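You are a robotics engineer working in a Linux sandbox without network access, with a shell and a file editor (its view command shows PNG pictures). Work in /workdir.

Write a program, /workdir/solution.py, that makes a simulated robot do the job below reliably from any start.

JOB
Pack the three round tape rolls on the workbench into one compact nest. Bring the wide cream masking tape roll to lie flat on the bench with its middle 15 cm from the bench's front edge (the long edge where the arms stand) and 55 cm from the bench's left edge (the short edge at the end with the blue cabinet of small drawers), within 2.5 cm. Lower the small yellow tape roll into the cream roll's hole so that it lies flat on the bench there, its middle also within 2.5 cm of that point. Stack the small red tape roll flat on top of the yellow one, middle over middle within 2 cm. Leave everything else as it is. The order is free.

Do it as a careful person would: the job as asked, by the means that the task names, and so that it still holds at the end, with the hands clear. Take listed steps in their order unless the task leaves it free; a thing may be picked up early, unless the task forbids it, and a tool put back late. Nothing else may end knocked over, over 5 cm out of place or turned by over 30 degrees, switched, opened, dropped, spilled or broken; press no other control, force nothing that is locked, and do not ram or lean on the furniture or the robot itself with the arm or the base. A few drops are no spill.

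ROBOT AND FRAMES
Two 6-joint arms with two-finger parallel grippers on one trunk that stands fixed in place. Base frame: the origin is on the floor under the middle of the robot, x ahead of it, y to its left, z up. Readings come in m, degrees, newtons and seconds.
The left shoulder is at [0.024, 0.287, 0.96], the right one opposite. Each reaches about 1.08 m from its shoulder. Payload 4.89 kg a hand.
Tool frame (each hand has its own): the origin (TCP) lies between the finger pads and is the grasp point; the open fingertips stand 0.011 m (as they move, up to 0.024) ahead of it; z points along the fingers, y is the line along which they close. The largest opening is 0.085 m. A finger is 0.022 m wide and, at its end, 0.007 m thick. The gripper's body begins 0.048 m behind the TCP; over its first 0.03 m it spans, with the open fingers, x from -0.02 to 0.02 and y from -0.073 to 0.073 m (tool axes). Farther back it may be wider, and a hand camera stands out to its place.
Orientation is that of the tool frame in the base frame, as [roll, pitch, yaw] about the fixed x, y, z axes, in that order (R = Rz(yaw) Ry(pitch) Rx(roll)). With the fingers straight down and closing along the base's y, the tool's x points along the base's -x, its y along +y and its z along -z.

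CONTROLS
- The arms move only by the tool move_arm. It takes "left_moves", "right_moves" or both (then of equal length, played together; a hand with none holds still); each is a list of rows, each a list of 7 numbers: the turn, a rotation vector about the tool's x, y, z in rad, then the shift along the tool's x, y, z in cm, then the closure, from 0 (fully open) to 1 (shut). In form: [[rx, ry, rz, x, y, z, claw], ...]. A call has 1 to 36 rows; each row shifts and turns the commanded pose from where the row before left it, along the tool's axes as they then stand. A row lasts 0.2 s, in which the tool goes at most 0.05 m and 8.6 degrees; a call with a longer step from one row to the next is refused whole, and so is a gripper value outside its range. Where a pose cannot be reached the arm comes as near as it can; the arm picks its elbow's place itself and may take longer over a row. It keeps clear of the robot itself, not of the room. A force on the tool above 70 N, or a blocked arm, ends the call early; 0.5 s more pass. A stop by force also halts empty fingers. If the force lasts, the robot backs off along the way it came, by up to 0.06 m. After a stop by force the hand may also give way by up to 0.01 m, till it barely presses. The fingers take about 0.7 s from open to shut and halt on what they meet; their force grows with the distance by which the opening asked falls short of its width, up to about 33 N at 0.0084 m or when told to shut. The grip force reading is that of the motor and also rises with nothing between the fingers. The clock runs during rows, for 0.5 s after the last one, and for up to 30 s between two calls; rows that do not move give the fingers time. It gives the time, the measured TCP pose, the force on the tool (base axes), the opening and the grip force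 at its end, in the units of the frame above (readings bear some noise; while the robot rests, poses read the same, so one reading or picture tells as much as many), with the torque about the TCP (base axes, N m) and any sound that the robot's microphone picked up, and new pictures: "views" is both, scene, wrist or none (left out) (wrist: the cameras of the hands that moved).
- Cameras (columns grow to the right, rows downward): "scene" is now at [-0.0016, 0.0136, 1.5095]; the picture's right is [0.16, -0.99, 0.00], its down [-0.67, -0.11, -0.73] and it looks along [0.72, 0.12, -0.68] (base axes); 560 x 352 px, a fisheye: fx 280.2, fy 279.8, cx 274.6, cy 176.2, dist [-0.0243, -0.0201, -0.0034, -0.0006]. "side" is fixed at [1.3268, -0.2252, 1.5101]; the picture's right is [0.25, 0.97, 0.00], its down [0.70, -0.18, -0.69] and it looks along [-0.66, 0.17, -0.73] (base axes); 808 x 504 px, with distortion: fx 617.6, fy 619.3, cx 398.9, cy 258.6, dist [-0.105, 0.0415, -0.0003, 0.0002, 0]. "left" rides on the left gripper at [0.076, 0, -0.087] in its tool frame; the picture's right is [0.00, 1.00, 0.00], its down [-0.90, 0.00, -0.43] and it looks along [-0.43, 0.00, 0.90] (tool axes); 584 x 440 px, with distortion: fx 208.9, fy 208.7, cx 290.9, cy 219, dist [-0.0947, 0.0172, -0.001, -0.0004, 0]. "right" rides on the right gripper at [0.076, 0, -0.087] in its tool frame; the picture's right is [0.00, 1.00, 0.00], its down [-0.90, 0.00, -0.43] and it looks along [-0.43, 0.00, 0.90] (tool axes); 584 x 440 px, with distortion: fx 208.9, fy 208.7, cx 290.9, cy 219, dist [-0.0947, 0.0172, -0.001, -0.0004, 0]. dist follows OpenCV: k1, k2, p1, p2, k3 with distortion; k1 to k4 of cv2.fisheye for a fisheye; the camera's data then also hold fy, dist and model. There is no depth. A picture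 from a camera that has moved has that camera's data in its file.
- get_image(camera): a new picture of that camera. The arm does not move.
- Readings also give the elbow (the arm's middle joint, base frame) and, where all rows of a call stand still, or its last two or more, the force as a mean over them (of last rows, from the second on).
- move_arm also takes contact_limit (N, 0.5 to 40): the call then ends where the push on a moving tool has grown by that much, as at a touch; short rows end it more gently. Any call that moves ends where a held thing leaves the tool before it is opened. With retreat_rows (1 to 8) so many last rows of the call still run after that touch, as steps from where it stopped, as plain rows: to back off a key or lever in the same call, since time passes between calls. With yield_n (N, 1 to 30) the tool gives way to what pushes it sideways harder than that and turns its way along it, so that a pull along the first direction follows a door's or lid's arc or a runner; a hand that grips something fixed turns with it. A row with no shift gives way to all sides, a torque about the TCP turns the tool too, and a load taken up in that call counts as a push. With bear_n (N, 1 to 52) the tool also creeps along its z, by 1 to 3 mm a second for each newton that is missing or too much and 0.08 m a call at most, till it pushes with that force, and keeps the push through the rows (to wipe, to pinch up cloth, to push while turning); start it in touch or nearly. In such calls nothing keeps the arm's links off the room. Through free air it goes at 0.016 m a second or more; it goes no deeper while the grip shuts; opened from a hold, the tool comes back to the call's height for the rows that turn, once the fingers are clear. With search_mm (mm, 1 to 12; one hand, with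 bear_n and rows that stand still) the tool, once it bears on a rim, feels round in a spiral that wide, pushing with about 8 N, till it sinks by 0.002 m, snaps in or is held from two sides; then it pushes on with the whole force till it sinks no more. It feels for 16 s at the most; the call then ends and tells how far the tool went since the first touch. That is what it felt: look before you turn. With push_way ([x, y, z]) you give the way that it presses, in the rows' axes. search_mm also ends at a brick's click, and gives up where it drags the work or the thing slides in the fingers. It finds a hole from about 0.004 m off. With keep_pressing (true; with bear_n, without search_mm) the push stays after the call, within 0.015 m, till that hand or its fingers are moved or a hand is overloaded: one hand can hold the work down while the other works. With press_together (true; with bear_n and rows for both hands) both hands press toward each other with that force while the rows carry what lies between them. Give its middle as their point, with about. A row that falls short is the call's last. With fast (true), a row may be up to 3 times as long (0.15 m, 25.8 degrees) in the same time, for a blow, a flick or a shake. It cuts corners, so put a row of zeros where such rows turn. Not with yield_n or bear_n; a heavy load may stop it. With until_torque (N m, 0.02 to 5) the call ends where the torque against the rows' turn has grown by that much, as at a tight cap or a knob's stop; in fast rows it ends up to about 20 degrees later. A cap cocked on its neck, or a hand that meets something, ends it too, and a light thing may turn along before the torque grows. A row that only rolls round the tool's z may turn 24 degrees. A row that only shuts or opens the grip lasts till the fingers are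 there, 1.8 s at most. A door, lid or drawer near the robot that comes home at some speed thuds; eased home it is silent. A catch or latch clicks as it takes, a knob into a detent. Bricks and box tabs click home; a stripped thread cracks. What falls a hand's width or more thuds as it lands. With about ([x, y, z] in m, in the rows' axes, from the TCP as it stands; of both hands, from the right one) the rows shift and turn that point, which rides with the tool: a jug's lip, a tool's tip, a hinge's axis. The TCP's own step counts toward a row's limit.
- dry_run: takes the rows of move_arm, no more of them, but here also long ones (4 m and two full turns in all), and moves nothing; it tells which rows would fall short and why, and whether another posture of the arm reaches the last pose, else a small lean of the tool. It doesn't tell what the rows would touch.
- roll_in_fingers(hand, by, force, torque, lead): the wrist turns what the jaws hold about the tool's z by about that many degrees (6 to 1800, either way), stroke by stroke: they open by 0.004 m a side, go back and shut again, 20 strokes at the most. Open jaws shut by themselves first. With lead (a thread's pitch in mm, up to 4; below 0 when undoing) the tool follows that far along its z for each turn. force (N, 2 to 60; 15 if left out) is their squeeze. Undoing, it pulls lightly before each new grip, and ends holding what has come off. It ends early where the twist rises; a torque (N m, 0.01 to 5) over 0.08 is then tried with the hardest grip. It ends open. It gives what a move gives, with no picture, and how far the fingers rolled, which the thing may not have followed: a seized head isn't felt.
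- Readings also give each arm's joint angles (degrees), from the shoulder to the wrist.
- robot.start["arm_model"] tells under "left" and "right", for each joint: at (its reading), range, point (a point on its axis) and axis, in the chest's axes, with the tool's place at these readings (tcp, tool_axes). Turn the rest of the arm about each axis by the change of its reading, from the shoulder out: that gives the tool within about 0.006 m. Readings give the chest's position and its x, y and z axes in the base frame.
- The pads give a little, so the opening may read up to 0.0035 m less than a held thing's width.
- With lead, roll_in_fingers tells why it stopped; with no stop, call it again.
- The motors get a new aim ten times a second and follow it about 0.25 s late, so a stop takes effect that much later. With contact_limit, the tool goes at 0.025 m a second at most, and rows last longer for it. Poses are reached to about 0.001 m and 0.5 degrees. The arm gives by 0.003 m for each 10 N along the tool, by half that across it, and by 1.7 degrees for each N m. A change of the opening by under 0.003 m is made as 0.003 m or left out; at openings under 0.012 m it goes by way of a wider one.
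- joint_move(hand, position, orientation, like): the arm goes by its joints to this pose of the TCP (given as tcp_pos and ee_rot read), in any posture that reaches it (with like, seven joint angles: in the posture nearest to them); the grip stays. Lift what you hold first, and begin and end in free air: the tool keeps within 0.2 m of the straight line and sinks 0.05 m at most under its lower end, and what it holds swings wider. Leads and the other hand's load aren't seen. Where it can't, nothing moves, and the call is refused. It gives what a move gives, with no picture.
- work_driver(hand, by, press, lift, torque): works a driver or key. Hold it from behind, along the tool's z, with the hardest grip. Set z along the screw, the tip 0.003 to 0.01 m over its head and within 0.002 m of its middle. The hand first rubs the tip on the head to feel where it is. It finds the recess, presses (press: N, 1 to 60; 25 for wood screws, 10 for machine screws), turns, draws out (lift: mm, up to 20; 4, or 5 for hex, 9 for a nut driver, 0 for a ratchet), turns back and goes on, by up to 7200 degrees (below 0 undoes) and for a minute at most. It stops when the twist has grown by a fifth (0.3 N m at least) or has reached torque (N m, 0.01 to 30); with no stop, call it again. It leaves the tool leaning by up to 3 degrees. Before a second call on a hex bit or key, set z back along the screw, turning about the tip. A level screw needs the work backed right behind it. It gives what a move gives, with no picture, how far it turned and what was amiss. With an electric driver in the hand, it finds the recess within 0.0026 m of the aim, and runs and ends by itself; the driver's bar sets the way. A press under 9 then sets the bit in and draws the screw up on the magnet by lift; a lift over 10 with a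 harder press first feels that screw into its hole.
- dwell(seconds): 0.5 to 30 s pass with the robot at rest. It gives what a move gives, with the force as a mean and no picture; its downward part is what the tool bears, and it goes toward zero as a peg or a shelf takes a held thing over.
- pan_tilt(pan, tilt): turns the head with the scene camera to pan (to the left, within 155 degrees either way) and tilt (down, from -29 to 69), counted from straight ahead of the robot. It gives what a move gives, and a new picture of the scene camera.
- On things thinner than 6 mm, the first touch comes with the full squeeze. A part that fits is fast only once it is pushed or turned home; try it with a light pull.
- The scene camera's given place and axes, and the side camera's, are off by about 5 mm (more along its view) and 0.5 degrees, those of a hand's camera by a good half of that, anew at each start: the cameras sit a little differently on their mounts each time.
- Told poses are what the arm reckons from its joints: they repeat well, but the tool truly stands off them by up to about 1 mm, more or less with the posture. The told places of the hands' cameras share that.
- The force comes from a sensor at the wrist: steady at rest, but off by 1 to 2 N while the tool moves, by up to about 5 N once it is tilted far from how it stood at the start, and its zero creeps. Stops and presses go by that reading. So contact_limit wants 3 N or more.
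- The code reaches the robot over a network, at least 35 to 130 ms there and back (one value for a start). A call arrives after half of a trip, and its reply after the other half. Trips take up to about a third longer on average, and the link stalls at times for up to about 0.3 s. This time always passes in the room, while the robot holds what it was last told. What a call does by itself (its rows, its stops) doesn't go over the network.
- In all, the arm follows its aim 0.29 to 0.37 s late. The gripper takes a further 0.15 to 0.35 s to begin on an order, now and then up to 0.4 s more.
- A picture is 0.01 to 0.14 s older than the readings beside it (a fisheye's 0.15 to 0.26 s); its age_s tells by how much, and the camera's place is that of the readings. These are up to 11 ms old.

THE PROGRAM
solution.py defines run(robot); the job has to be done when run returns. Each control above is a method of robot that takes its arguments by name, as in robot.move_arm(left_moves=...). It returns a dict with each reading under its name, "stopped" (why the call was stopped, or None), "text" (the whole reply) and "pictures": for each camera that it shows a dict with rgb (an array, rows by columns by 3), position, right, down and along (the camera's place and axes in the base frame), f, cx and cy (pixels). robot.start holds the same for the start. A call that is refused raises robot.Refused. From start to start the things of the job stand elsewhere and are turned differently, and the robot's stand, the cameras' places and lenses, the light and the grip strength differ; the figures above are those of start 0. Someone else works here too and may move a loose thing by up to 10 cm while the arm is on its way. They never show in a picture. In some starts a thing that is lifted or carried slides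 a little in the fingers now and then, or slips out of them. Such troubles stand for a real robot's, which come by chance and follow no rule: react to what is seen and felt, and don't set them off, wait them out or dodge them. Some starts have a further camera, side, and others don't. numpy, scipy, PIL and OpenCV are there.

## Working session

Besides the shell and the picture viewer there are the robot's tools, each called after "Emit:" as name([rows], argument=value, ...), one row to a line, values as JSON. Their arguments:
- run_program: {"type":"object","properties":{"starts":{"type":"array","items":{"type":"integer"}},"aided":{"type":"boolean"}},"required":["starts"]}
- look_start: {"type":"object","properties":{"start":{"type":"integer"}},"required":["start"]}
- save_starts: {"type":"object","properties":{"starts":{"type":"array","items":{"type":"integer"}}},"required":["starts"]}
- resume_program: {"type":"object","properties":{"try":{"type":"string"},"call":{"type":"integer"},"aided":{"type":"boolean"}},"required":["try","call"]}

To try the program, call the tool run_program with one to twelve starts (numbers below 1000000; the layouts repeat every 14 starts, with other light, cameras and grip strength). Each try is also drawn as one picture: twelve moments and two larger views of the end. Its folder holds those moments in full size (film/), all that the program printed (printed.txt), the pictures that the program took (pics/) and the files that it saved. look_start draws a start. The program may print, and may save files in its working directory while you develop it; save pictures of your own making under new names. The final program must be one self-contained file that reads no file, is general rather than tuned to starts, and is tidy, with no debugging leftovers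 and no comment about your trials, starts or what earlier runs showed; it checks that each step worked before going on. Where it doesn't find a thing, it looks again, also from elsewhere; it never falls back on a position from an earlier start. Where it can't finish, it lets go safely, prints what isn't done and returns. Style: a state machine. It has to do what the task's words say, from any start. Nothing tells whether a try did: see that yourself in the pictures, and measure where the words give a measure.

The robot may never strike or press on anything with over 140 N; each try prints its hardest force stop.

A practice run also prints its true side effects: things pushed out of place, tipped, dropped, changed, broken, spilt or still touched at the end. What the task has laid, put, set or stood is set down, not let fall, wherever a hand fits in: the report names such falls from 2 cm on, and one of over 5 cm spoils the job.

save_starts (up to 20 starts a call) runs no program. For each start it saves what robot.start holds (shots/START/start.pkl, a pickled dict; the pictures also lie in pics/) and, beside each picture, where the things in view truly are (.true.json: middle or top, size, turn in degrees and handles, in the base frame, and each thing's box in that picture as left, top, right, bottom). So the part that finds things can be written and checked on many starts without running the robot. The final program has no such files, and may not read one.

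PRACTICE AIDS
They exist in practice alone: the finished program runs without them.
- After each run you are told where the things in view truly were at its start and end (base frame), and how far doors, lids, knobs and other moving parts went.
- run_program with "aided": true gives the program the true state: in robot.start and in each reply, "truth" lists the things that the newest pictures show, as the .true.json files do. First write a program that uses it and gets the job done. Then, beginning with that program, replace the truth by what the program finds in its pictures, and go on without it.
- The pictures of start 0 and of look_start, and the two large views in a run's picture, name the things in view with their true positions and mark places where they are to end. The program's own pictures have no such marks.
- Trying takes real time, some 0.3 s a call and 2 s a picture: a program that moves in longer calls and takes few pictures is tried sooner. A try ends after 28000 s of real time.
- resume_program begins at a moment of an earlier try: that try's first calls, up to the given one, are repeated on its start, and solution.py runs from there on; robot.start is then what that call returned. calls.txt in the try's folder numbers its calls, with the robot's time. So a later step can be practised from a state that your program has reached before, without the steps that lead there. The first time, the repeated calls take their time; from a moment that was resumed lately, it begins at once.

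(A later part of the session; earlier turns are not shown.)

```bash
cd /workdir; cat > show_starts.py <<'E'
import json,glob,pickle,sys
for s in range(20):
    d=pickle.load(open(f'shots/{s}/start.pkl','rb'))
    things={}
    for f in glob.glob(f'shots/{s}/pics/*.true.json'):
        for t in json.load(open(f))['things']:
            things[(t['name'],tuple(t.get('centre',t.get('top'))))]=t
    print('start',s,list(d['pictures']),d['left_tcp_pos'],d['left_ee_rot'],d['right_tcp_pos'],d['right_ee_rot'],d['head pan, tilt'],d['chest position'],d['chest axes'][0])
    for k,t in sorted(things.items()):
        print('    ',{a:b for a,b in t.items() if a!='box'})
E
python3 show_starts.py
python3 -c "
from PIL import Image
import numpy as np
for part,rng in enumerate([range(0,9),range(9,18)]):
    W=Image.new('RGB',(560*3,352*3))
    for i,s in enumerate(rng):
        W.paste(Image.open(f'shots/{s}/pics/000_scene.png'),(560*(i%3),352*(i//3)))
    W.save(f'pics/m_scene{part}.png')
"
```

```text
start 0 ['scene', 'right', 'left', 'side'] [0.597, 0.1381, 0.9868] [-180.0, 0.0, -180.0] [0.6501, -0.3885, 1.0556] [-179.9, 0.0, -180.0] [9.2, 43.0] [0.0002, -0.0, 0.9601] [1.0, -0.0002, 0.0]
     {'name': 'insulating tape', 'centre': [0.862, -0.303, 0.789], 'size': [0.062, 0.062, 0.019], 'yaw': -136.0, 'tilt': 0, 'foot_top_z': [0.78, 0.799]}
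     {'name': 'insulating tape', 'centre': [0.876, -0.17, 0.789], 'size': [0.062, 0.062, 0.019], 'yaw': 173.0, 'tilt': 0, 'foot_top_z': [0.78, 0.799]}
     {'name': 'masking tape', 'centre': [0.882, -0.026, 0.792], 'size': [0.112, 0.112, 0.025], 'yaw': 61.0, 'tilt': 0, 'foot_top_z': [0.78, 0.805]}
     {'name': 'workbench front strip', 'top': [0.855, -0.1, 0.78], 'size': [1.2, 0.24], 'yaw': -90.0}
start 1 ['scene', 'right', 'left', 'side'] [0.6904, 0.3301, 1.0029] [180.0, 0.0, 180.0] [0.6542, -0.2857, 1.08] [180.0, 0.0, -180.0] [17.2, 55.4] [0.0, -0.0002, 0.96] [1.0, -0.0002, 0.0]
     {'name': 'insulating tape', 'centre': [0.86, -0.088, 0.789], 'size': [0.062, 0.062, 0.019], 'yaw': 108.0, 'tilt': 0, 'foot_top_z': [0.78, 0.799]}
     {'name': 'insulating tape', 'centre': [0.876, -0.229, 0.789], 'size': [0.062, 0.062, 0.019], 'yaw': -126.0, 'tilt': 0, 'foot_top_z': [0.78, 0.799]}
     {'name': 'masking tape', 'centre': [0.864, 0.033, 0.792], 'size': [0.112, 0.112, 0.025], 'yaw': 4.0, 'tilt': 0, 'foot_top_z': [0.78, 0.805]}
     {'name': 'parts tester', 'centre': [1.064, 0.24, 0.793], 'size': [0.084, 0.108, 0.026], 'yaw': -90.0, 'tilt': 0, 'foot_top_z': [0.78, 0.806]}
     {'name': 'solder wire dispenser', 'centre': [1.026, 0.394, 0.788], 'size': [0.13, 0.016, 0.016], 'yaw': -87.0, 'tilt': 0, 'foot_top_z': [0.779, 0.796]}
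     {'name': 'tester key', 'centre': [1.045, 0.216, 0.807], 'handles': [[1.045, 0.216, 0.809]], 'moves': 'slides', 'axis': [0.0, 0.0, -1.0], 'now': -0.0, 'shut_open': [0.0, 0.002]}
     {'name': 'workbench front strip', 'top': [0.855, -0.05, 0.78], 'size': [1.2, 0.24], 'yaw': -90.0}
start 2 ['scene', 'right', 'left', 'side'] [0.696, 0.2161, 0.9955] [-180.0, 0.0, 180.0] [0.6309, -0.4034, 1.0112] [180.0, 0.0, -180.0] [1.5, 59.0] [0.0001, 0.0, 0.96] [1.0, 0.0, 0.0]
     {'name': 'brown headphone board', 'centre': [0.97, 0.002, 0.786], 'moves': 'turns', 'axis': [0.0, 0.0, 1.0], 'pivot': [0.963, -0.007, 0.787], 'now': 0.0, 'shut_open': [-30.0, 30.0]}
     {'name': 'brown power board', 'centre': [0.941, -0.035, 0.792], 'moves': 'turns', 'axis': [0.0, 0.0, 1.0], 'pivot': [0.959, -0.055, 0.787], 'now': -0.0, 'shut_open': [-12.0, 35.0]}
     {'name': 'four-wire ribbon', 'centre': [0.958, -0.029, 0.788], 'moves': 'turns', 'axis': [0.0, 0.0, 1.0], 'pivot': [0.964, -0.052, 0.787], 'now': 0.0, 'shut_open': [-35.0, 5.0]}
     {'name': 'insulating tape', 'centre': [0.825, -0.127, 0.789], 'size': [0.062, 0.062, 0.019], 'yaw': -98.0, 'tilt': 0, 'foot_top_z': [0.78, 0.799]}
     {'name': 'insulating tape', 'centre': [0.838, -0.317, 0.789], 'size': [0.062, 0.062, 0.019], 'yaw': 107.0, 'tilt': 0, 'foot_top_z': [0.78, 0.799]}
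     {'name': 'masking tape', 'centre': [0.806, 0.009, 0.792], 'size': [0.112, 0.112, 0.025], 'yaw': 88.0, 'tilt': 0, 'foot_top_z': [0.78, 0.805]}
     {'name': 'parts tester', 'centre': [0.964, 0.19, 0.793], 'size': [0.084, 0.108, 0.026], 'yaw': -90.0, 'tilt': 0, 'foot_top_z': [0.78, 0.806]}
     {'name': 'solder chamber', 'centre': [1.061, 0.289, 0.801], 'size': [0.068, 0.023, 0.023], 'yaw': 90.0, 'tilt': 0, 'foot_top_z': [0.789, 0.812]}
     {'name': 'solder wire dispenser', 'centre': [0.926, 0.344, 0.788], 'size': [0.13, 0.016, 0.016], 'yaw': -87.0, 'tilt': 0, 'foot_top_z': [0.779, 0.796]}
     {'name': 'soldering iron', 'centre': [0.969, -0.199, 0.797], 'size': [0.213, 0.015, 0.012], 'yaw': -89.0, 'tilt': 10, 'foot_top_z': [0.776, 0.817]}
     {'name': 'tester key', 'centre': [0.945, 0.166, 0.807], 'handles': [[0.945, 0.166, 0.809]], 'moves': 'slides', 'axis': [0.0, 0.0, -1.0], 'now': -0.0, 'shut_open': [0.0, 0.002]}
     {'name': 'tester spring contact', 'centre': [0.926, 0.215, 0.79], 'moves': 'slides', 'axis': [0.0, 1.0, 0.0], 'now': -0.0, 'shut_open': [0.0, 0.002]}
     {'name': 'tweezers', 'centre': [0.918, 0.531, 0.783], 'size': [0.118, 0.004, 0.007], 'yaw': -86.0, 'tilt': 0, 'foot_top_z': [0.78, 0.787]}
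     {'name': 'tweezers leg', 'centre': [0.913, 0.542, 0.783], 'moves': 'turns', 'axis': [0.0, 0.0, 1.0], 'pivot': [0.912, 0.588, 0.783], 'now': -0.0, 'shut_open': [0.0, 4.0]}
     {'name': 'workbench front strip', 'top': [0.755, -0.1, 0.78], 'size': [1.2, 0.24], 'yaw': -90.0}
start 3 ['scene', 'right', 'left', 'side'] [0.5291, 0.1855, 1.0654] [180.0, 0.0, -180.0] [0.5675, -0.296, 1.0874] [-180.0, -0.1, -180.0] [11.4, 42.8] [-0.0, 0.0, 0.9601] [1.0, -0.0002, 0.0]
     {'name': 'insulating tape', 'centre': [0.839, -0.068, 0.789], 'size': [0.062, 0.062, 0.019], 'yaw': -43.0, 'tilt': 0, 'foot_top_z': [0.78, 0.799]}
     {'name': 'insulating tape', 'centre': [0.869, -0.262, 0.789], 'size': [0.062, 0.062, 0.019], 'yaw': -1.0, 'tilt': 0, 'foot_top_z': [0.78, 0.799]}
     {'name': 'masking tape', 'centre': [0.858, 0.05, 0.792], 'size': [0.112, 0.112, 0.025], 'yaw': -90.0, 'tilt': 0, 'foot_top_z': [0.78, 0.805]}
     {'name': 'workbench front strip', 'top': [0.805, -0.05, 0.78], 'size': [1.2, 0.24], 'yaw': -90.0}
start 4 ['scene', 'right', 'left', 'side'] [0.5922, 0.2854, 1.0254] [-179.9, -0.1, -180.0] [0.5991, -0.2708, 1.0646] [180.0, -0.1, 179.9] [-3.7, 49.2] [-0.0001, -0.0001, 0.96] [1.0, -0.0002, 0.0]
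     {'name': 'insulating tape', 'centre': [0.866, -0.122, 0.789], 'size': [0.062, 0.062, 0.019], 'yaw': 142.0, 'tilt': 0, 'foot_top_z': [0.78, 0.799]}
     {'name': 'insulating tape', 'centre': [0.89, -0.318, 0.789], 'size': [0.062, 0.062, 0.019], 'yaw': 3.0, 'tilt': 0, 'foot_top_z': [0.78, 0.799]}
     {'name': 'masking tape', 'centre': [0.871, 0.029, 0.792], 'size': [0.112, 0.112, 0.025], 'yaw': 27.0, 'tilt': 0, 'foot_top_z': [0.78, 0.805]}
     {'name': 'workbench front strip', 'top': [0.805, -0.05, 0.78], 'size': [1.2, 0.24], 'yaw': -90.0}
start 5 ['scene', 'right', 'left', 'side'] [0.5991, 0.2221, 1.0001] [-179.9, -0.1, -180.0] [0.6772, -0.3335, 1.0722] [-180.0, 0.0, 180.0] [-4.7, 26.0] [-0.0001, -0.0001, 0.9599] [1.0, -0.0002, 0.0]
     {'name': 'insulating tape', 'centre': [0.855, -0.262, 0.789], 'size': [0.062, 0.062, 0.019], 'yaw': -42.0, 'tilt': 0, 'foot_top_z': [0.78, 0.799]}
     {'name': 'insulating tape', 'centre': [0.896, -0.069, 0.789], 'size': [0.062, 0.062, 0.019], 'yaw': -151.0, 'tilt': 0, 'foot_top_z': [0.78, 0.799]}
     {'name': 'masking tape', 'centre': [0.864, 0.065, 0.792], 'size': [0.112, 0.112, 0.025], 'yaw': -7.0, 'tilt': 0, 'foot_top_z': [0.78, 0.805]}
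     {'name': 'tester key', 'centre': [0.995, 0.216, 0.807], 'handles': [[0.995, 0.216, 0.809]], 'moves': 'slides', 'axis': [0.0, 0.0, -1.0], 'now': -0.0, 'shut_open': [0.0, 0.002]}
     {'name': 'workbench front strip', 'top': [0.805, -0.05, 0.78], 'size': [1.2, 0.24], 'yaw': -90.0}
start 6 ['scene', 'right', 'left', 'side'] [0.5917, 0.2616, 1.0674] [180.0, 0.0, 180.0] [0.5113, -0.31, 1.0101] [-179.8, 0.0, 180.0] [24.7, 62.4] [-0.0002, -0.0001, 0.9601] [1.0, 0.0, 0.0]
     {'name': 'insulating tape', 'centre': [0.863, -0.313, 0.789], 'size': [0.062, 0.062, 0.019], 'yaw': -124.0, 'tilt': 0, 'foot_top_z': [0.78, 0.799]}
     {'name': 'insulating tape', 'centre': [0.888, -0.126, 0.789], 'size': [0.062, 0.062, 0.019], 'yaw': 107.0, 'tilt': 0, 'foot_top_z': [0.78, 0.799]}
     {'name': 'masking tape', 'centre': [0.89, 0.0, 0.792], 'size': [0.112, 0.112, 0.025], 'yaw': -90.0, 'tilt': 0, 'foot_top_z': [0.78, 0.805]}
     {'name': 'workbench front strip', 'top': [0.805, -0.1, 0.78], 'size': [1.2, 0.24], 'yaw': -90.0}
start 7 ['scene', 'right', 'left', 'side'] [0.5824, 0.2918, 1.037] [180.0, 0.0, 180.0] [0.6504, -0.3241, 1.0876] [-180.0, 0.0, 180.0] [-16.5, 45.3] [0.0001, 0.0001, 0.9598] [1.0, -0.0002, 0.0]
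     {'name': 'insulating tape', 'centre': [0.849, -0.109, 0.789], 'size': [0.062, 0.062, 0.019], 'yaw': -169.0, 'tilt': 0, 'foot_top_z': [0.78, 0.799]}
     {'name': 'insulating tape', 'centre': [0.85, -0.239, 0.789], 'size': [0.062, 0.062, 0.019], 'yaw': 133.0, 'tilt': 0, 'foot_top_z': [0.78, 0.799]}
     {'name': 'masking tape', 'centre': [0.827, 0.03, 0.792], 'size': [0.112, 0.112, 0.025], 'yaw': 97.0, 'tilt': 0, 'foot_top_z': [0.78, 0.805]}
     {'name': 'workbench front strip', 'top': [0.805, -0.05, 0.78], 'size': [1.2, 0.24], 'yaw': -90.0}
start 8 ['scene', 'right', 'left', 'side'] [0.6855, 0.1997, 0.9979] [179.9, 0.1, -180.0] [0.5193, -0.2117, 1.0846] [180.0, 0.0, -180.0] [0.6, 33.3] [0.0, -0.0, 0.9599] [1.0, -0.0002, 0.0]
     {'name': 'brown headphone board', 'centre': [1.02, 0.002, 0.786], 'moves': 'turns', 'axis': [0.0, 0.0, 1.0], 'pivot': [1.013, -0.007, 0.787], 'now': 0.0, 'shut_open': [-30.0, 30.0]}
     {'name': 'brown power board', 'centre': [0.991, -0.035, 0.792], 'moves': 'turns', 'axis': [0.0, 0.0, 1.0], 'pivot': [1.009, -0.055, 0.787], 'now': -0.0, 'shut_open': [-12.0, 35.0]}
     {'name': 'four-wire ribbon', 'centre': [1.008, -0.029, 0.788], 'moves': 'turns', 'axis': [0.0, 0.0, 1.0], 'pivot': [1.014, -0.052, 0.787], 'now': 0.0, 'shut_open': [-35.0, 5.0]}
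     {'name': 'insulating tape', 'centre': [0.848, -0.281, 0.789], 'size': [0.062, 0.062, 0.019], 'yaw': -56.0, 'tilt': 0, 'foot_top_z': [0.78, 0.799]}
     {'name': 'insulating tape', 'centre': [0.873, -0.168, 0.789], 'size': [0.062, 0.062, 0.019], 'yaw': 51.0, 'tilt': 0, 'foot_top_z': [0.78, 0.799]}
     {'name': 'masking tape', 'centre': [0.863, -0.015, 0.792], 'size': [0.112, 0.112, 0.025], 'yaw': 59.0, 'tilt': 0, 'foot_top_z': [0.78, 0.805]}
     {'name': 'old 100 F capacitor c10', 'centre': [0.994, -0.003, 0.786], 'size': [0.005, 0.008, 0.008], 'yaw': -71.0, 'tilt': 1, 'foot_top_z': [0.782, 0.789]}
     {'name': 'old 100 F capacitor c11', 'centre': [0.997, -0.01, 0.786], 'size': [0.005, 0.008, 0.008], 'yaw': -71.0, 'tilt': 1, 'foot_top_z': [0.782, 0.789]}
     {'name': 'parts tester', 'centre': [1.014, 0.19, 0.793], 'size': [0.084, 0.108, 0.026], 'yaw': -90.0, 'tilt': 0, 'foot_top_z': [0.78, 0.806]}
     {'name': 'solder wire dispenser', 'centre': [0.976, 0.344, 0.788], 'size': [0.13, 0.016, 0.016], 'yaw': -87.0, 'tilt': 0, 'foot_top_z': [0.779, 0.796]}
     {'name': 'tester key', 'centre': [0.995, 0.166, 0.807], 'handles': [[0.995, 0.166, 0.809]], 'moves': 'slides', 'axis': [0.0, 0.0, -1.0], 'now': -0.0, 'shut_open': [0.0, 0.002]}
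     {'name': 'workbench front strip', 'top': [0.805, -0.1, 0.78], 'size': [1.2, 0.24], 'yaw': -90.0}
start 9 ['scene', 'right', 'left', 'side'] [0.6623, 0.2733, 1.044] [180.0, 0.0, 180.0] [0.6838, -0.334, 1.0104] [180.0, -0.1, -180.0] [-8.3, 54.2] [0.0001, 0.0001, 0.9602] [1.0, -0.0002, 0.0]
     {'name': 'electric screwdriver', 'centre': [1.002, -0.175, 0.79], 'size': [0.18, 0.016, 0.016], 'yaw': -135.0, 'tilt': 0, 'foot_top_z': [0.782, 0.798]}
     {'name': 'handheld battery drawer', 'centre': [0.99, -0.532, 0.788], 'handles': [[0.99, -0.505, 0.793]], 'moves': 'slides', 'axis': [0.0, 1.0, 0.0], 'now': 0.0001, 'shut_open': [0.0, 0.058]}
     {'name': 'insulating tape', 'centre': [0.803, -0.135, 0.789], 'size': [0.062, 0.062, 0.019], 'yaw': 36.0, 'tilt': 0, 'foot_top_z': [0.78, 0.799]}
     {'name': 'insulating tape', 'centre': [0.809, -0.311, 0.789], 'size': [0.062, 0.062, 0.019], 'yaw': -141.0, 'tilt': 0, 'foot_top_z': [0.78, 0.799]}
     {'name': 'masking tape', 'centre': [0.81, 0.028, 0.792], 'size': [0.112, 0.112, 0.025], 'yaw': -128.0, 'tilt': 0, 'foot_top_z': [0.78, 0.805]}
     {'name': 'narrow sorting mat', 'centre': [1.059, -0.326, 0.782], 'size': [0.15, 0.28, 0.004], 'yaw': -90.0, 'tilt': 0, 'foot_top_z': [0.78, 0.784]}
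     {'name': 'nippers handle', 'centre': [1.048, -0.241, 0.788], 'moves': 'turns', 'axis': [0.01, -0.04, -1.0], 'pivot': [1.075, -0.193, 0.786], 'now': -0.0, 'shut_open': [0.0, 21.0]}
     {'name': 'old 100 F capacitor c11', 'centre': [0.947, 0.04, 0.786], 'size': [0.005, 0.008, 0.008], 'yaw': -71.0, 'tilt': 1, 'foot_top_z': [0.782, 0.789]}
     {'name': 'parts tester', 'centre': [0.964, 0.24, 0.793], 'size': [0.084, 0.108, 0.026], 'yaw': -90.0, 'tilt': 0, 'foot_top_z': [0.78, 0.806]}
     {'name': 'solder wire dispenser', 'centre': [0.926, 0.394, 0.788], 'size': [0.13, 0.016, 0.016], 'yaw': -87.0, 'tilt': 0, 'foot_top_z': [0.779, 0.796]}
     {'name': 'soldering iron', 'centre': [0.969, -0.15, 0.797], 'size': [0.213, 0.015, 0.012], 'yaw': -89.0, 'tilt': 10, 'foot_top_z': [0.776, 0.817]}
     {'name': 'tester key', 'centre': [0.945, 0.216, 0.807], 'handles': [[0.945, 0.216, 0.809]], 'moves': 'slides', 'axis': [0.0, 0.0, -1.0], 'now': -0.0, 'shut_open': [0.0, 0.002]}
     {'name': 'tester spring contact', 'centre': [0.926, 0.265, 0.79], 'moves': 'slides', 'axis': [0.0, 1.0, 0.0], 'now': -0.0, 'shut_open': [0.0, 0.002]}
     {'name': 'wire nippers', 'centre': [1.032, -0.206, 0.786], 'size': [0.041, 0.121, 0.008], 'yaw': -90.0, 'tilt': 2, 'foot_top_z': [0.781, 0.792]}
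     {'name': 'workbench front strip', 'top': [0.755, -0.05, 0.78], 'size': [1.2, 0.24], 'yaw': -90.0}
start 10 ['scene', 'right', 'left', 'side'] [0.709, 0.3424, 1.0049] [-180.0, 0.0, -180.0] [0.6195, -0.2417, 1.0844] [180.0, 0.0, 179.9] [-7.6, 35.4] [-0.0, 0.0001, 0.9601] [1.0, -0.0002, 0.0]
     {'name': 'board brush', 'centre': [0.965, 0.637, 0.788], 'size': [0.135, 0.01, 0.017], 'yaw': -90.0, 'tilt': 0, 'foot_top_z': [0.78, 0.797]}
     {'name': 'brown headphone board', 'centre': [0.97, 0.052, 0.786], 'moves': 'turns', 'axis': [0.0, 0.0, 1.0], 'pivot': [0.963, 0.043, 0.787], 'now': 0.0, 'shut_open': [-30.0, 30.0]}
     {'name': 'desoldering gun switch', 'centre': [1.094, 0.402, 0.823], 'handles': [[1.095, 0.402, 0.826]], 'moves': 'turns', 'axis': [0.0, -1.0, 0.0], 'pivot': [1.094, 0.402, 0.822], 'now': -12.0, 'shut_open': [-12.0, 12.0]}
     {'name': 'insulating tape', 'centre': [0.834, -0.241, 0.789], 'size': [0.062, 0.062, 0.019], 'yaw': -102.0, 'tilt': 0, 'foot_top_z': [0.78, 0.799]}
     {'name': 'insulating tape', 'centre': [0.842, -0.093, 0.789], 'size': [0.062, 0.062, 0.019], 'yaw': 0.0, 'tilt': 0, 'foot_top_z': [0.78, 0.799]}
     {'name': 'iron temperature key', 'centre': [0.97, -0.223, 0.812], 'handles': [[0.97, -0.223, 0.813]], 'moves': 'slides', 'axis': [0.12, -0.12, -0.98], 'now': -0.0, 'shut_open': [0.0, 0.001]}
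     {'name': 'masking tape', 'centre': [0.815, 0.05, 0.792], 'size': [0.112, 0.112, 0.025], 'yaw': -90.0, 'tilt': 0, 'foot_top_z': [0.78, 0.805]}
     {'name': 'old 100 F capacitor c10', 'centre': [0.944, 0.047, 0.786], 'size': [0.005, 0.008, 0.008], 'yaw': -71.0, 'tilt': 1, 'foot_top_z': [0.782, 0.789]}
     {'name': 'old 100 F capacitor c11', 'centre': [0.947, 0.04, 0.786], 'size': [0.005, 0.008, 0.008], 'yaw': -71.0, 'tilt': 1, 'foot_top_z': [0.782, 0.789]}
     {'name': 'parts tester', 'centre': [0.964, 0.24, 0.793], 'size': [0.084, 0.108, 0.026], 'yaw': -90.0, 'tilt': 0, 'foot_top_z': [0.78, 0.806]}
     {'name': 'solder chamber', 'centre': [1.061, 0.339, 0.801], 'size': [0.068, 0.023, 0.023], 'yaw': 90.0, 'tilt': 0, 'foot_top_z': [0.789, 0.812]}
     {'name': 'solder wire dispenser', 'centre': [0.926, 0.394, 0.788], 'size': [0.13, 0.016, 0.016], 'yaw': -87.0, 'tilt': 0, 'foot_top_z': [0.779, 0.796]}
     {'name': 'tester key', 'centre': [0.945, 0.216, 0.807], 'handles': [[0.945, 0.216, 0.809]], 'moves': 'slides', 'axis': [0.0, 0.0, -1.0], 'now': -0.0, 'shut_open': [0.0, 0.002]}
     {'name': 'tweezers', 'centre': [0.918, 0.581, 0.783], 'size': [0.118, 0.004, 0.007], 'yaw': -86.0, 'tilt': 0, 'foot_top_z': [0.78, 0.787]}
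     {'name': 'tweezers leg', 'centre': [0.913, 0.592, 0.783], 'moves': 'turns', 'axis': [0.0, 0.0, 1.0], 'pivot': [0.912, 0.638, 0.783], 'now': -0.0, 'shut_open': [0.0, 4.0]}
     {'name': 'workbench front strip', 'top': [0.755, -0.05, 0.78], 'size': [1.2, 0.24], 'yaw': -90.0}
start 11 ['scene', 'right', 'left', 'side'] [0.5139, 0.2249, 1.0506] [-179.9, 0.0, 180.0] [0.6725, -0.3812, 1.0883] [-179.9, 0.0, 180.0] [7.1, 40.7] [0.0001, 0.0, 0.96] [1.0, -0.0002, 0.0]
     {'name': 'insulating tape', 'centre': [0.796, -0.096, 0.789], 'size': [0.062, 0.062, 0.019], 'yaw': 49.0, 'tilt': 0, 'foot_top_z': [0.78, 0.799]}
     {'name': 'insulating tape', 'centre': [0.82, -0.296, 0.789], 'size': [0.062, 0.062, 0.019], 'yaw': -108.0, 'tilt': 0, 'foot_top_z': [0.78, 0.799]}
     {'name': 'masking tape', 'centre': [0.815, 0.054, 0.792], 'size': [0.112, 0.112, 0.025], 'yaw': -33.0, 'tilt': 0, 'foot_top_z': [0.78, 0.805]}
     {'name': 'workbench front strip', 'top': [0.805, -0.05, 0.78], 'size': [1.2, 0.24], 'yaw': -90.0}
start 12 ['scene', 'right', 'left', 'side'] [0.5236, 0.1998, 1.0652] [-180.0, 0.0, 180.0] [0.5738, -0.2551, 0.9825] [-180.0, 0.0, -180.0] [-7.4, 45.7] [-0.0001, -0.0, 0.9597] [1.0, -0.0002, 0.0]
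     {'name': 'insulating tape', 'centre': [0.895, -0.245, 0.789], 'size': [0.062, 0.062, 0.019], 'yaw': -24.0, 'tilt': 0, 'foot_top_z': [0.78, 0.799]}
     {'name': 'insulating tape', 'centre': [0.91, -0.098, 0.789], 'size': [0.062, 0.062, 0.019], 'yaw': 40.0, 'tilt': 0, 'foot_top_z': [0.78, 0.799]}
     {'name': 'masking tape', 'centre': [0.87, 0.07, 0.792], 'size': [0.112, 0.112, 0.025], 'yaw': 32.0, 'tilt': 0, 'foot_top_z': [0.78, 0.805]}
     {'name': 'workbench front strip', 'top': [0.805, -0.05, 0.78], 'size': [1.2, 0.24], 'yaw': -90.0}
start 13 ['scene', 'right', 'left', 'side'] [0.6394, 0.3024, 1.0001] [180.0, 0.0, 179.9] [0.596, -0.3601, 1.0481] [-179.9, 0.1, 179.9] [13.2, 41.0] [0.0001, -0.0001, 0.96] [1.0, 0.0, 0.0]
     {'name': 'insulating tape', 'centre': [0.83, -0.135, 0.789], 'size': [0.062, 0.062, 0.019], 'yaw': -66.0, 'tilt': 0, 'foot_top_z': [0.78, 0.799]}
     {'name': 'insulating tape', 'centre': [0.85, -0.303, 0.789], 'size': [0.062, 0.062, 0.019], 'yaw': 131.0, 'tilt': 0, 'foot_top_z': [0.78, 0.799]}
     {'name': 'masking tape', 'centre': [0.806, 0.026, 0.792], 'size': [0.112, 0.112, 0.025], 'yaw': 66.0, 'tilt': 0, 'foot_top_z': [0.78, 0.805]}
     {'name': 'parts tester', 'centre': [1.014, 0.24, 0.793], 'size': [0.084, 0.108, 0.026], 'yaw': -90.0, 'tilt': 0, 'foot_top_z': [0.78, 0.806]}
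     {'name': 'solder wire dispenser', 'centre': [0.976, 0.394, 0.788], 'size': [0.13, 0.016, 0.016], 'yaw': -87.0, 'tilt': 0, 'foot_top_z': [0.779, 0.796]}
     {'name': 'tester key', 'centre': [0.995, 0.216, 0.807], 'handles': [[0.995, 0.216, 0.809]], 'moves': 'slides', 'axis': [0.0, 0.0, -1.0], 'now': -0.0, 'shut_open': [0.0, 0.002]}
     {'name': 'workbench front strip', 'top': [0.805, -0.05, 0.78], 'size': [1.2, 0.24], 'yaw': -90.0}
start 14 ['scene', 'right', 'left', 'side'] [0.5975, 0.1404, 1.0335] [180.0, 0.0, -180.0] [0.53, -0.3118, 1.0012] [180.0, -0.1, -180.0] [-14.4, 46.3] [-0.0, 0.0, 0.9601] [1.0, 0.0, 0.0]
     {'name': 'insulating tape', 'centre': [0.862, -0.303, 0.789], 'size': [0.062, 0.062, 0.019], 'yaw': -136.0, 'tilt': 0, 'foot_top_z': [0.78, 0.799]}
     {'name': 'insulating tape', 'centre': [0.876, -0.17, 0.789], 'size': [0.062, 0.062, 0.019], 'yaw': 173.0, 'tilt': 0, 'foot_top_z': [0.78, 0.799]}
     {'name': 'masking tape', 'centre': [0.882, -0.026, 0.792], 'size': [0.112, 0.112, 0.025], 'yaw': 61.0, 'tilt': 0, 'foot_top_z': [0.78, 0.805]}
     {'name': 'workbench front strip', 'top': [0.855, -0.1, 0.78], 'size': [1.2, 0.24], 'yaw': -90.0}
start 15 ['scene', 'right', 'left', 'side'] [0.6081, 0.2938, 0.9998] [-179.9, 0.1, 179.9] [0.6951, -0.3029, 1.0505] [180.0, 0.0, -180.0] [5.9, 24.7] [-0.0001, -0.0001, 0.9599] [1.0, -0.0002, 0.0]
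     {'name': 'insulating tape', 'centre': [0.86, -0.088, 0.789], 'size': [0.062, 0.062, 0.019], 'yaw': 108.0, 'tilt': 0, 'foot_top_z': [0.78, 0.799]}
     {'name': 'insulating tape', 'centre': [0.876, -0.229, 0.789], 'size': [0.062, 0.062, 0.019], 'yaw': -126.0, 'tilt': 0, 'foot_top_z': [0.78, 0.799]}
     {'name': 'masking tape', 'centre': [0.864, 0.033, 0.792], 'size': [0.112, 0.112, 0.025], 'yaw': 4.0, 'tilt': 0, 'foot_top_z': [0.78, 0.805]}
     {'name': 'workbench front strip', 'top': [0.855, -0.05, 0.78], 'size': [1.2, 0.24], 'yaw': -90.0}
start 16 ['scene', 'right', 'left', 'side'] [0.5444, 0.1344, 1.0077] [-180.0, 0.0, -180.0] [0.4993, -0.2547, 1.0701] [180.0, 0.0, -180.0] [4.2, 36.0] [0.0001, 0.0001, 0.96] [1.0, -0.0002, 0.0]
     {'name': 'insulating tape', 'centre': [0.825, -0.127, 0.789], 'size': [0.062, 0.062, 0.019], 'yaw': -99.0, 'tilt': 0, 'foot_top_z': [0.78, 0.799]}
     {'name': 'insulating tape', 'centre': [0.838, -0.317, 0.789], 'size': [0.062, 0.062, 0.019], 'yaw': 107.0, 'tilt': 0, 'foot_top_z': [0.78, 0.799]}
     {'name': 'masking tape', 'centre': [0.806, 0.009, 0.792], 'size': [0.112, 0.112, 0.025], 'yaw': 88.0, 'tilt': 0, 'foot_top_z': [0.78, 0.805]}
     {'name': 'tester key', 'centre': [0.945, 0.166, 0.807], 'handles': [[0.945, 0.166, 0.809]], 'moves': 'slides', 'axis': [0.0, 0.0, -1.0], 'now': -0.0, 'shut_open': [0.0, 0.002]}
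     {'name': 'workbench front strip', 'top': [0.755, -0.1, 0.78], 'size': [1.2, 0.24], 'yaw': -90.0}
start 17 ['scene', 'right', 'left', 'side'] [0.5103, 0.2337, 1.0259] [179.9, 0.1, -180.0] [0.6723, -0.2885, 1.0186] [180.0, 0.1, -180.0] [-10.4, 30.6] [-0.0, -0.0001, 0.96] [1.0, -0.0002, 0.0]
     {'name': 'insulating tape', 'centre': [0.839, -0.068, 0.789], 'size': [0.062, 0.062, 0.019], 'yaw': -43.0, 'tilt': 0, 'foot_top_z': [0.78, 0.799]}
     {'name': 'insulating tape', 'centre': [0.869, -0.262, 0.789], 'size': [0.062, 0.062, 0.019], 'yaw': -1.0, 'tilt': 0, 'foot_top_z': [0.78, 0.799]}
     {'name': 'iron temperature key', 'centre': [1.02, -0.223, 0.812], 'handles': [[1.02, -0.223, 0.813]], 'moves': 'slides', 'axis': [0.12, -0.12, -0.98], 'now': -0.0, 'shut_open': [0.0, 0.001]}
     {'name': 'masking tape', 'centre': [0.858, 0.05, 0.792], 'size': [0.112, 0.112, 0.025], 'yaw': -90.0, 'tilt': 0, 'foot_top_z': [0.78, 0.805]}
     {'name': 'soldering iron', 'centre': [1.019, -0.15, 0.797], 'size': [0.213, 0.015, 0.012], 'yaw': -89.0, 'tilt': 10, 'foot_top_z': [0.776, 0.817]}
     {'name': 'workbench front strip', 'top': [0.805, -0.05, 0.78], 'size': [1.2, 0.24], 'yaw': -90.0}
start 18 ['scene', 'right', 'left', 'side'] [0.5234, 0.1986, 1.0898] [-180.0, -0.1, 180.0] [0.5714, -0.311, 1.0696] [-180.0, -0.1, 180.0] [-14.9, 58.5] [-0.0001, 0.0, 0.9601] [1.0, -0.0002, 0.0]
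     {'name': 'insulating tape', 'centre': [0.866, -0.122, 0.789], 'size': [0.062, 0.062, 0.019], 'yaw': 142.0, 'tilt': 0, 'foot_top_z': [0.78, 0.799]}
     {'name': 'insulating tape', 'centre': [0.89, -0.318, 0.789], 'size': [0.062, 0.062, 0.019], 'yaw': 3.0, 'tilt': 0, 'foot_top_z': [0.78, 0.799]}
     {'name': 'masking tape', 'centre': [0.871, 0.029, 0.792], 'size': [0.112, 0.112, 0.025], 'yaw': 27.0, 'tilt': 0, 'foot_top_z': [0.78, 0.805]}
     {'name': 'workbench front strip', 'top': [0.805, -0.05, 0.78], 'size': [1.2, 0.24], 'yaw': -90.0}
start 19 ['scene', 'right', 'left', 'side'] [0.5555, 0.271, 1.0324] [180.0, 0.0, -180.0] [0.637, -0.2365, 1.0316] [180.0, 0.0, 180.0] [1.9, 26.7] [0.0001, 0.0001, 0.96] [1.0, -0.0002, 0.0]
     {'name': 'insulating tape', 'centre': [0.855, -0.262, 0.789], 'size': [0.062, 0.062, 0.019], 'yaw': -42.0, 'tilt': 0, 'foot_top_z': [0.78, 0.799]}
     {'name': 'insulating tape', 'centre': [0.896, -0.069, 0.789], 'size': [0.062, 0.062, 0.019], 'yaw': -151.0, 'tilt': 0, 'foot_top_z': [0.78, 0.799]}
     {'name': 'masking tape', 'centre': [0.864, 0.065, 0.792], 'size': [0.112, 0.112, 0.025], 'yaw': -7.0, 'tilt': 0, 'foot_top_z': [0.78, 0.805]}
     {'name': 'workbench front strip', 'top': [0.805, -0.05, 0.78], 'size': [1.2, 0.24], 'yaw': -90.0}
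```

View /workdir/pics/m_scene0.png

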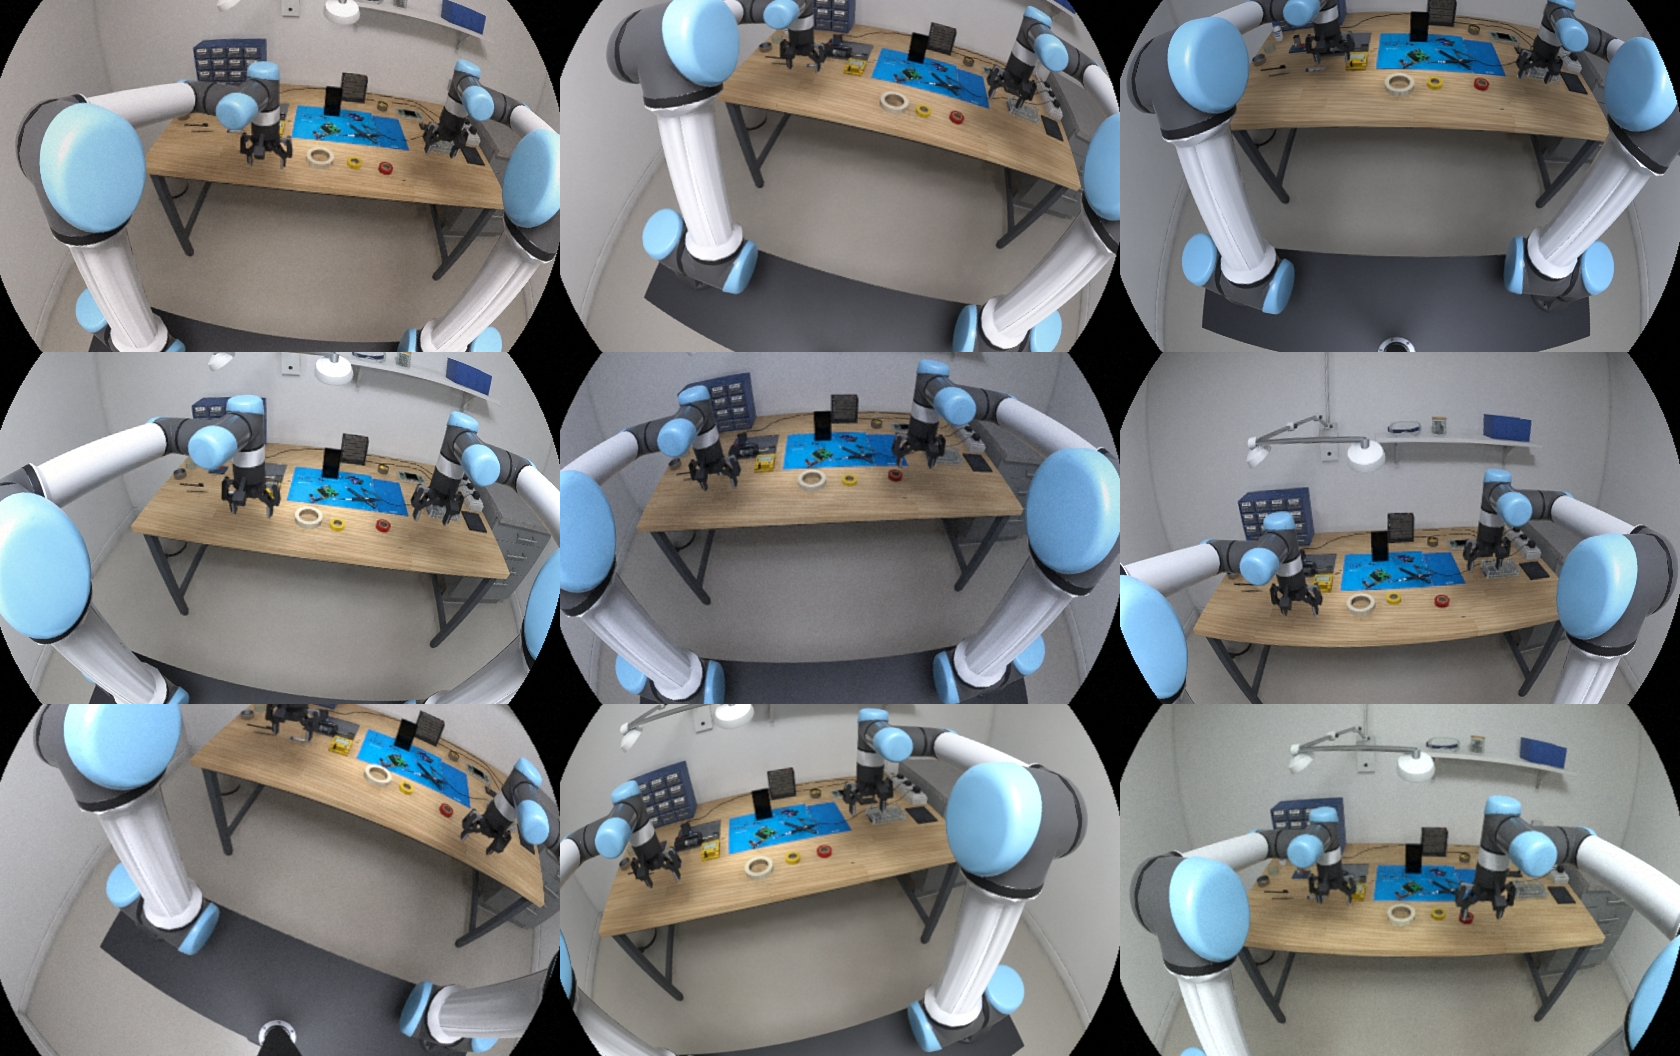

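View /workdir/pics/m_scene1.png

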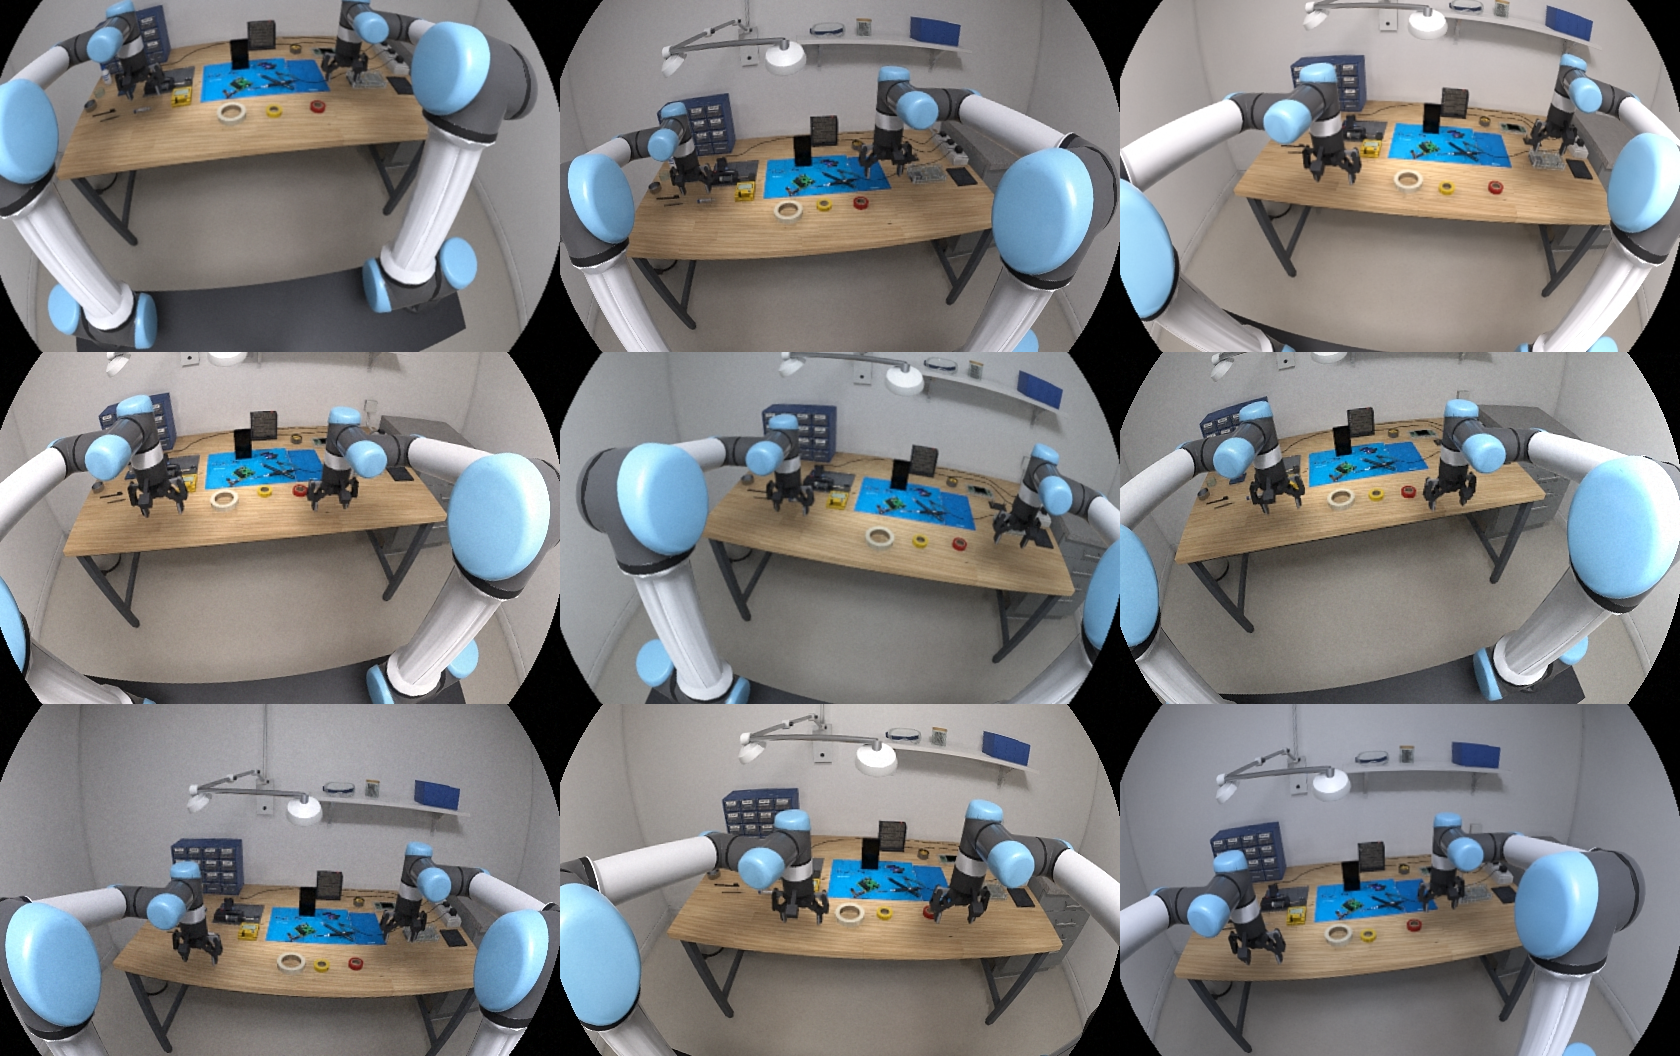

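```bash
cd /workdir; python3 -c "
from PIL import Image
import numpy as np
W=Image.new('RGB',(808*2,504*2))
for i,s in enumerate([1,2,9,12]):
    W.paste(Image.open(f'shots/{s}/pics/000_side.png'),(808*(i%2),504*(i//2)))
W.save('pics/m_side.png')
W=Image.new('RGB',(584*3,440*2))
for i,s in enumerate([2,9,10]):
    W.paste(Image.open(f'shots/{s}/pics/000_left.png'),(584*(i%3),0))
    W.paste(Image.open(f'shots/{s}/pics/000_right.png'),(584*(i%3),440))
W.save('pics/m_wrist.png')
import pickle
for s in range(20):
    d=pickle.load(open(f'shots/{s}/start.pkl','rb'))
    p=d['pictures']
    print(s,[(c,p[c]['rgb'].shape[:2],p[c]['f'],p[c]['cx'],p[c]['cy'],p[c]['model']) for c in ('scene','left','right')], p['left']['dist'], p['side']['position'])
"
```

```text
0 [('scene', (352, 560), 280.2, 274.6, 176.2, 'fisheye'), ('left', (440, 584), 208.9, 290.9, 219.0, 'radial'), ('right', (440, 584), 208.9, 290.9, 219.0, 'radial')] [-0.0947  0.0172 -0.001  -0.0004  0.    ] [ 1.3268 -0.2252  1.5101]
1 [('scene', (352, 560), 280.2, 274.6, 176.2, 'fisheye'), ('left', (440, 584), 208.9, 290.9, 219.0, 'radial'), ('right', (440, 584), 208.9, 290.9, 219.0, 'radial')] [-0.0947  0.0172 -0.001  -0.0004  0.    ] [ 1.119  -0.8975  1.5565]
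2 [('scene', (352, 560), 280.2, 274.6, 176.2, 'fisheye'), ('left', (440, 584), 208.9, 290.9, 219.0, 'radial'), ('right', (440, 584), 208.9, 290.9, 219.0, 'radial')] [-0.0947  0.0172 -0.001  -0.0004  0.    ] [ 1.3857 -0.2907  1.8696]
3 [('scene', (352, 560), 280.2, 274.6, 176.2, 'fisheye'), ('left', (440, 584), 208.9, 290.9, 219.0, 'radial'), ('right', (440, 584), 208.9, 290.9, 219.0, 'radial')] [-0.0947  0.0172 -0.001  -0.0004  0.    ] [ 1.0446 -0.7115  1.8124]
4 [('scene', (352, 560), 280.2, 274.6, 176.2, 'fisheye'), ('left', (440, 584), 208.9, 290.9, 219.0, 'radial'), ('right', (440, 584), 208.9, 290.9, 219.0, 'radial')] [-0.0947  0.0172 -0.001  -0.0004  0.    ] [ 1.2315 -0.1586  1.6201]
5 [('scene', (352, 560), 280.2, 274.6, 176.2, 'fisheye'), ('left', (440, 584), 208.9, 290.9, 219.0, 'radial'), ('right', (440, 584), 208.9, 290.9, 219.0, 'radial')] [-0.0947  0.0172 -0.001  -0.0004  0.    ] [1.2258 0.205  1.5536]
6 [('scene', (352, 560), 280.2, 274.6, 176.2, 'fisheye'), ('left', (440, 584), 208.9, 290.9, 219.0, 'radial'), ('right', (440, 584), 208.9, 290.9, 219.0, 'radial')] [-0.0947  0.0172 -0.001  -0.0004  0.    ] [1.2211 0.0637 1.6058]
7 [('scene', (352, 560), 280.2, 274.6, 176.2, 'fisheye'), ('left', (440, 584), 208.9, 290.9, 219.0, 'radial'), ('right', (440, 584), 208.9, 290.9, 219.0, 'radial')] [-0.0947  0.0172 -0.001  -0.0004  0.    ] [1.1471 0.8343 1.6039]
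8 [('scene', (352, 560), 280.2, 274.6, 176.2, 'fisheye'), ('left', (440, 584), 208.9, 290.9, 219.0, 'radial'), ('right', (440, 584), 208.9, 290.9, 219.0, 'radial')] [-0.0947  0.0172 -0.001  -0.0004  0.    ] [1.2684 0.2854 1.4323]
9 [('scene', (352, 560), 280.2, 274.6, 176.2, 'fisheye'), ('left', (440, 584), 208.9, 290.9, 219.0, 'radial'), ('right', (440, 584), 208.9, 290.9, 219.0, 'radial')] [-0.0947  0.0172 -0.001  -0.0004  0.    ] [ 1.2035 -0.1612  1.5906]
10 [('scene', (352, 560), 280.2, 274.6, 176.2, 'fisheye'), ('left', (440, 584), 208.9, 290.9, 219.0, 'radial'), ('right', (440, 584), 208.9, 290.9, 219.0, 'radial')] [-0.0947  0.0172 -0.001  -0.0004  0.    ] [ 1.2748 -0.1182  1.5238]
11 [('scene', (352, 560), 280.2, 274.6, 176.2, 'fisheye'), ('left', (440, 584), 208.9, 290.9, 219.0, 'radial'), ('right', (440, 584), 208.9, 290.9, 219.0, 'radial')] [-0.0947  0.0172 -0.001  -0.0004  0.    ] [ 1.0402 -0.6514  1.3712]
12 [('scene', (352, 560), 280.2, 274.6, 176.2, 'fisheye'), ('left', (440, 584), 208.9, 290.9, 219.0, 'radial'), ('right', (440, 584), 208.9, 290.9, 219.0, 'radial')] [-0.0947  0.0172 -0.001  -0.0004  0.    ] [1.2043 0.3738 1.4908]
13 [('scene', (352, 560), 280.2, 274.6, 176.2, 'fisheye'), ('left', (440, 584), 208.9, 290.9, 219.0, 'radial'), ('right', (440, 584), 208.9, 290.9, 219.0, 'radial')] [-0.0947  0.0172 -0.001  -0.0004  0.    ] [ 1.3339 -0.5974  1.7882]
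14 [('scene', (352, 560), 280.2, 274.6, 176.2, 'fisheye'), ('left', (440, 584), 208.9, 290.9, 219.0, 'radial'), ('right', (440, 584), 208.9, 290.9, 219.0, 'radial')] [-0.0947  0.0172 -0.001  -0.0004  0.    ] [ 1.1068 -0.3835  1.5906]
15 [('scene', (352, 560), 280.2, 274.6, 176.2, 'fisheye'), ('left', (440, 584), 208.9, 290.9, 219.0, 'radial'), ('right', (440, 584), 208.9, 290.9, 219.0, 'radial')] [-0.0947  0.0172 -0.001  -0.0004  0.    ] [ 1.0726 -0.4688  1.5042]
16 [('scene', (352, 560), 280.2, 274.6, 176.2, 'fisheye'), ('left', (440, 584), 208.9, 290.9, 219.0, 'radial'), ('right', (440, 584), 208.9, 290.9, 219.0, 'radial')] [-0.0947  0.0172 -0.001  -0.0004  0.    ] [0.965  0.4837 1.4957]
17 [('scene', (352, 560), 280.2, 274.6, 176.2, 'fisheye'), ('left', (440, 584), 208.9, 290.9, 219.0, 'radial'), ('right', (440, 584), 208.9, 290.9, 219.0, 'radial')] [-0.0947  0.0172 -0.001  -0.0004  0.    ] [ 1.3111 -0.1287  1.4829]
18 [('scene', (352, 560), 280.2, 274.6, 176.2, 'fisheye'), ('left', (440, 584), 208.9, 290.9, 219.0, 'radial'), ('right', (440, 584), 208.9, 290.9, 219.0, 'radial')] [-0.0947  0.0172 -0.001  -0.0004  0.    ] [ 0.8158 -0.5744  1.5858]
19 [('scene', (352, 560), 280.2, 274.6, 176.2, 'fisheye'), ('left', (440, 584), 208.9, 290.9, 219.0, 'radial'), ('right', (440, 584), 208.9, 290.9, 219.0, 'radial')] [-0.0947  0.0172 -0.001  -0.0004  0.    ] [ 1.269  -0.196   1.5297]
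```

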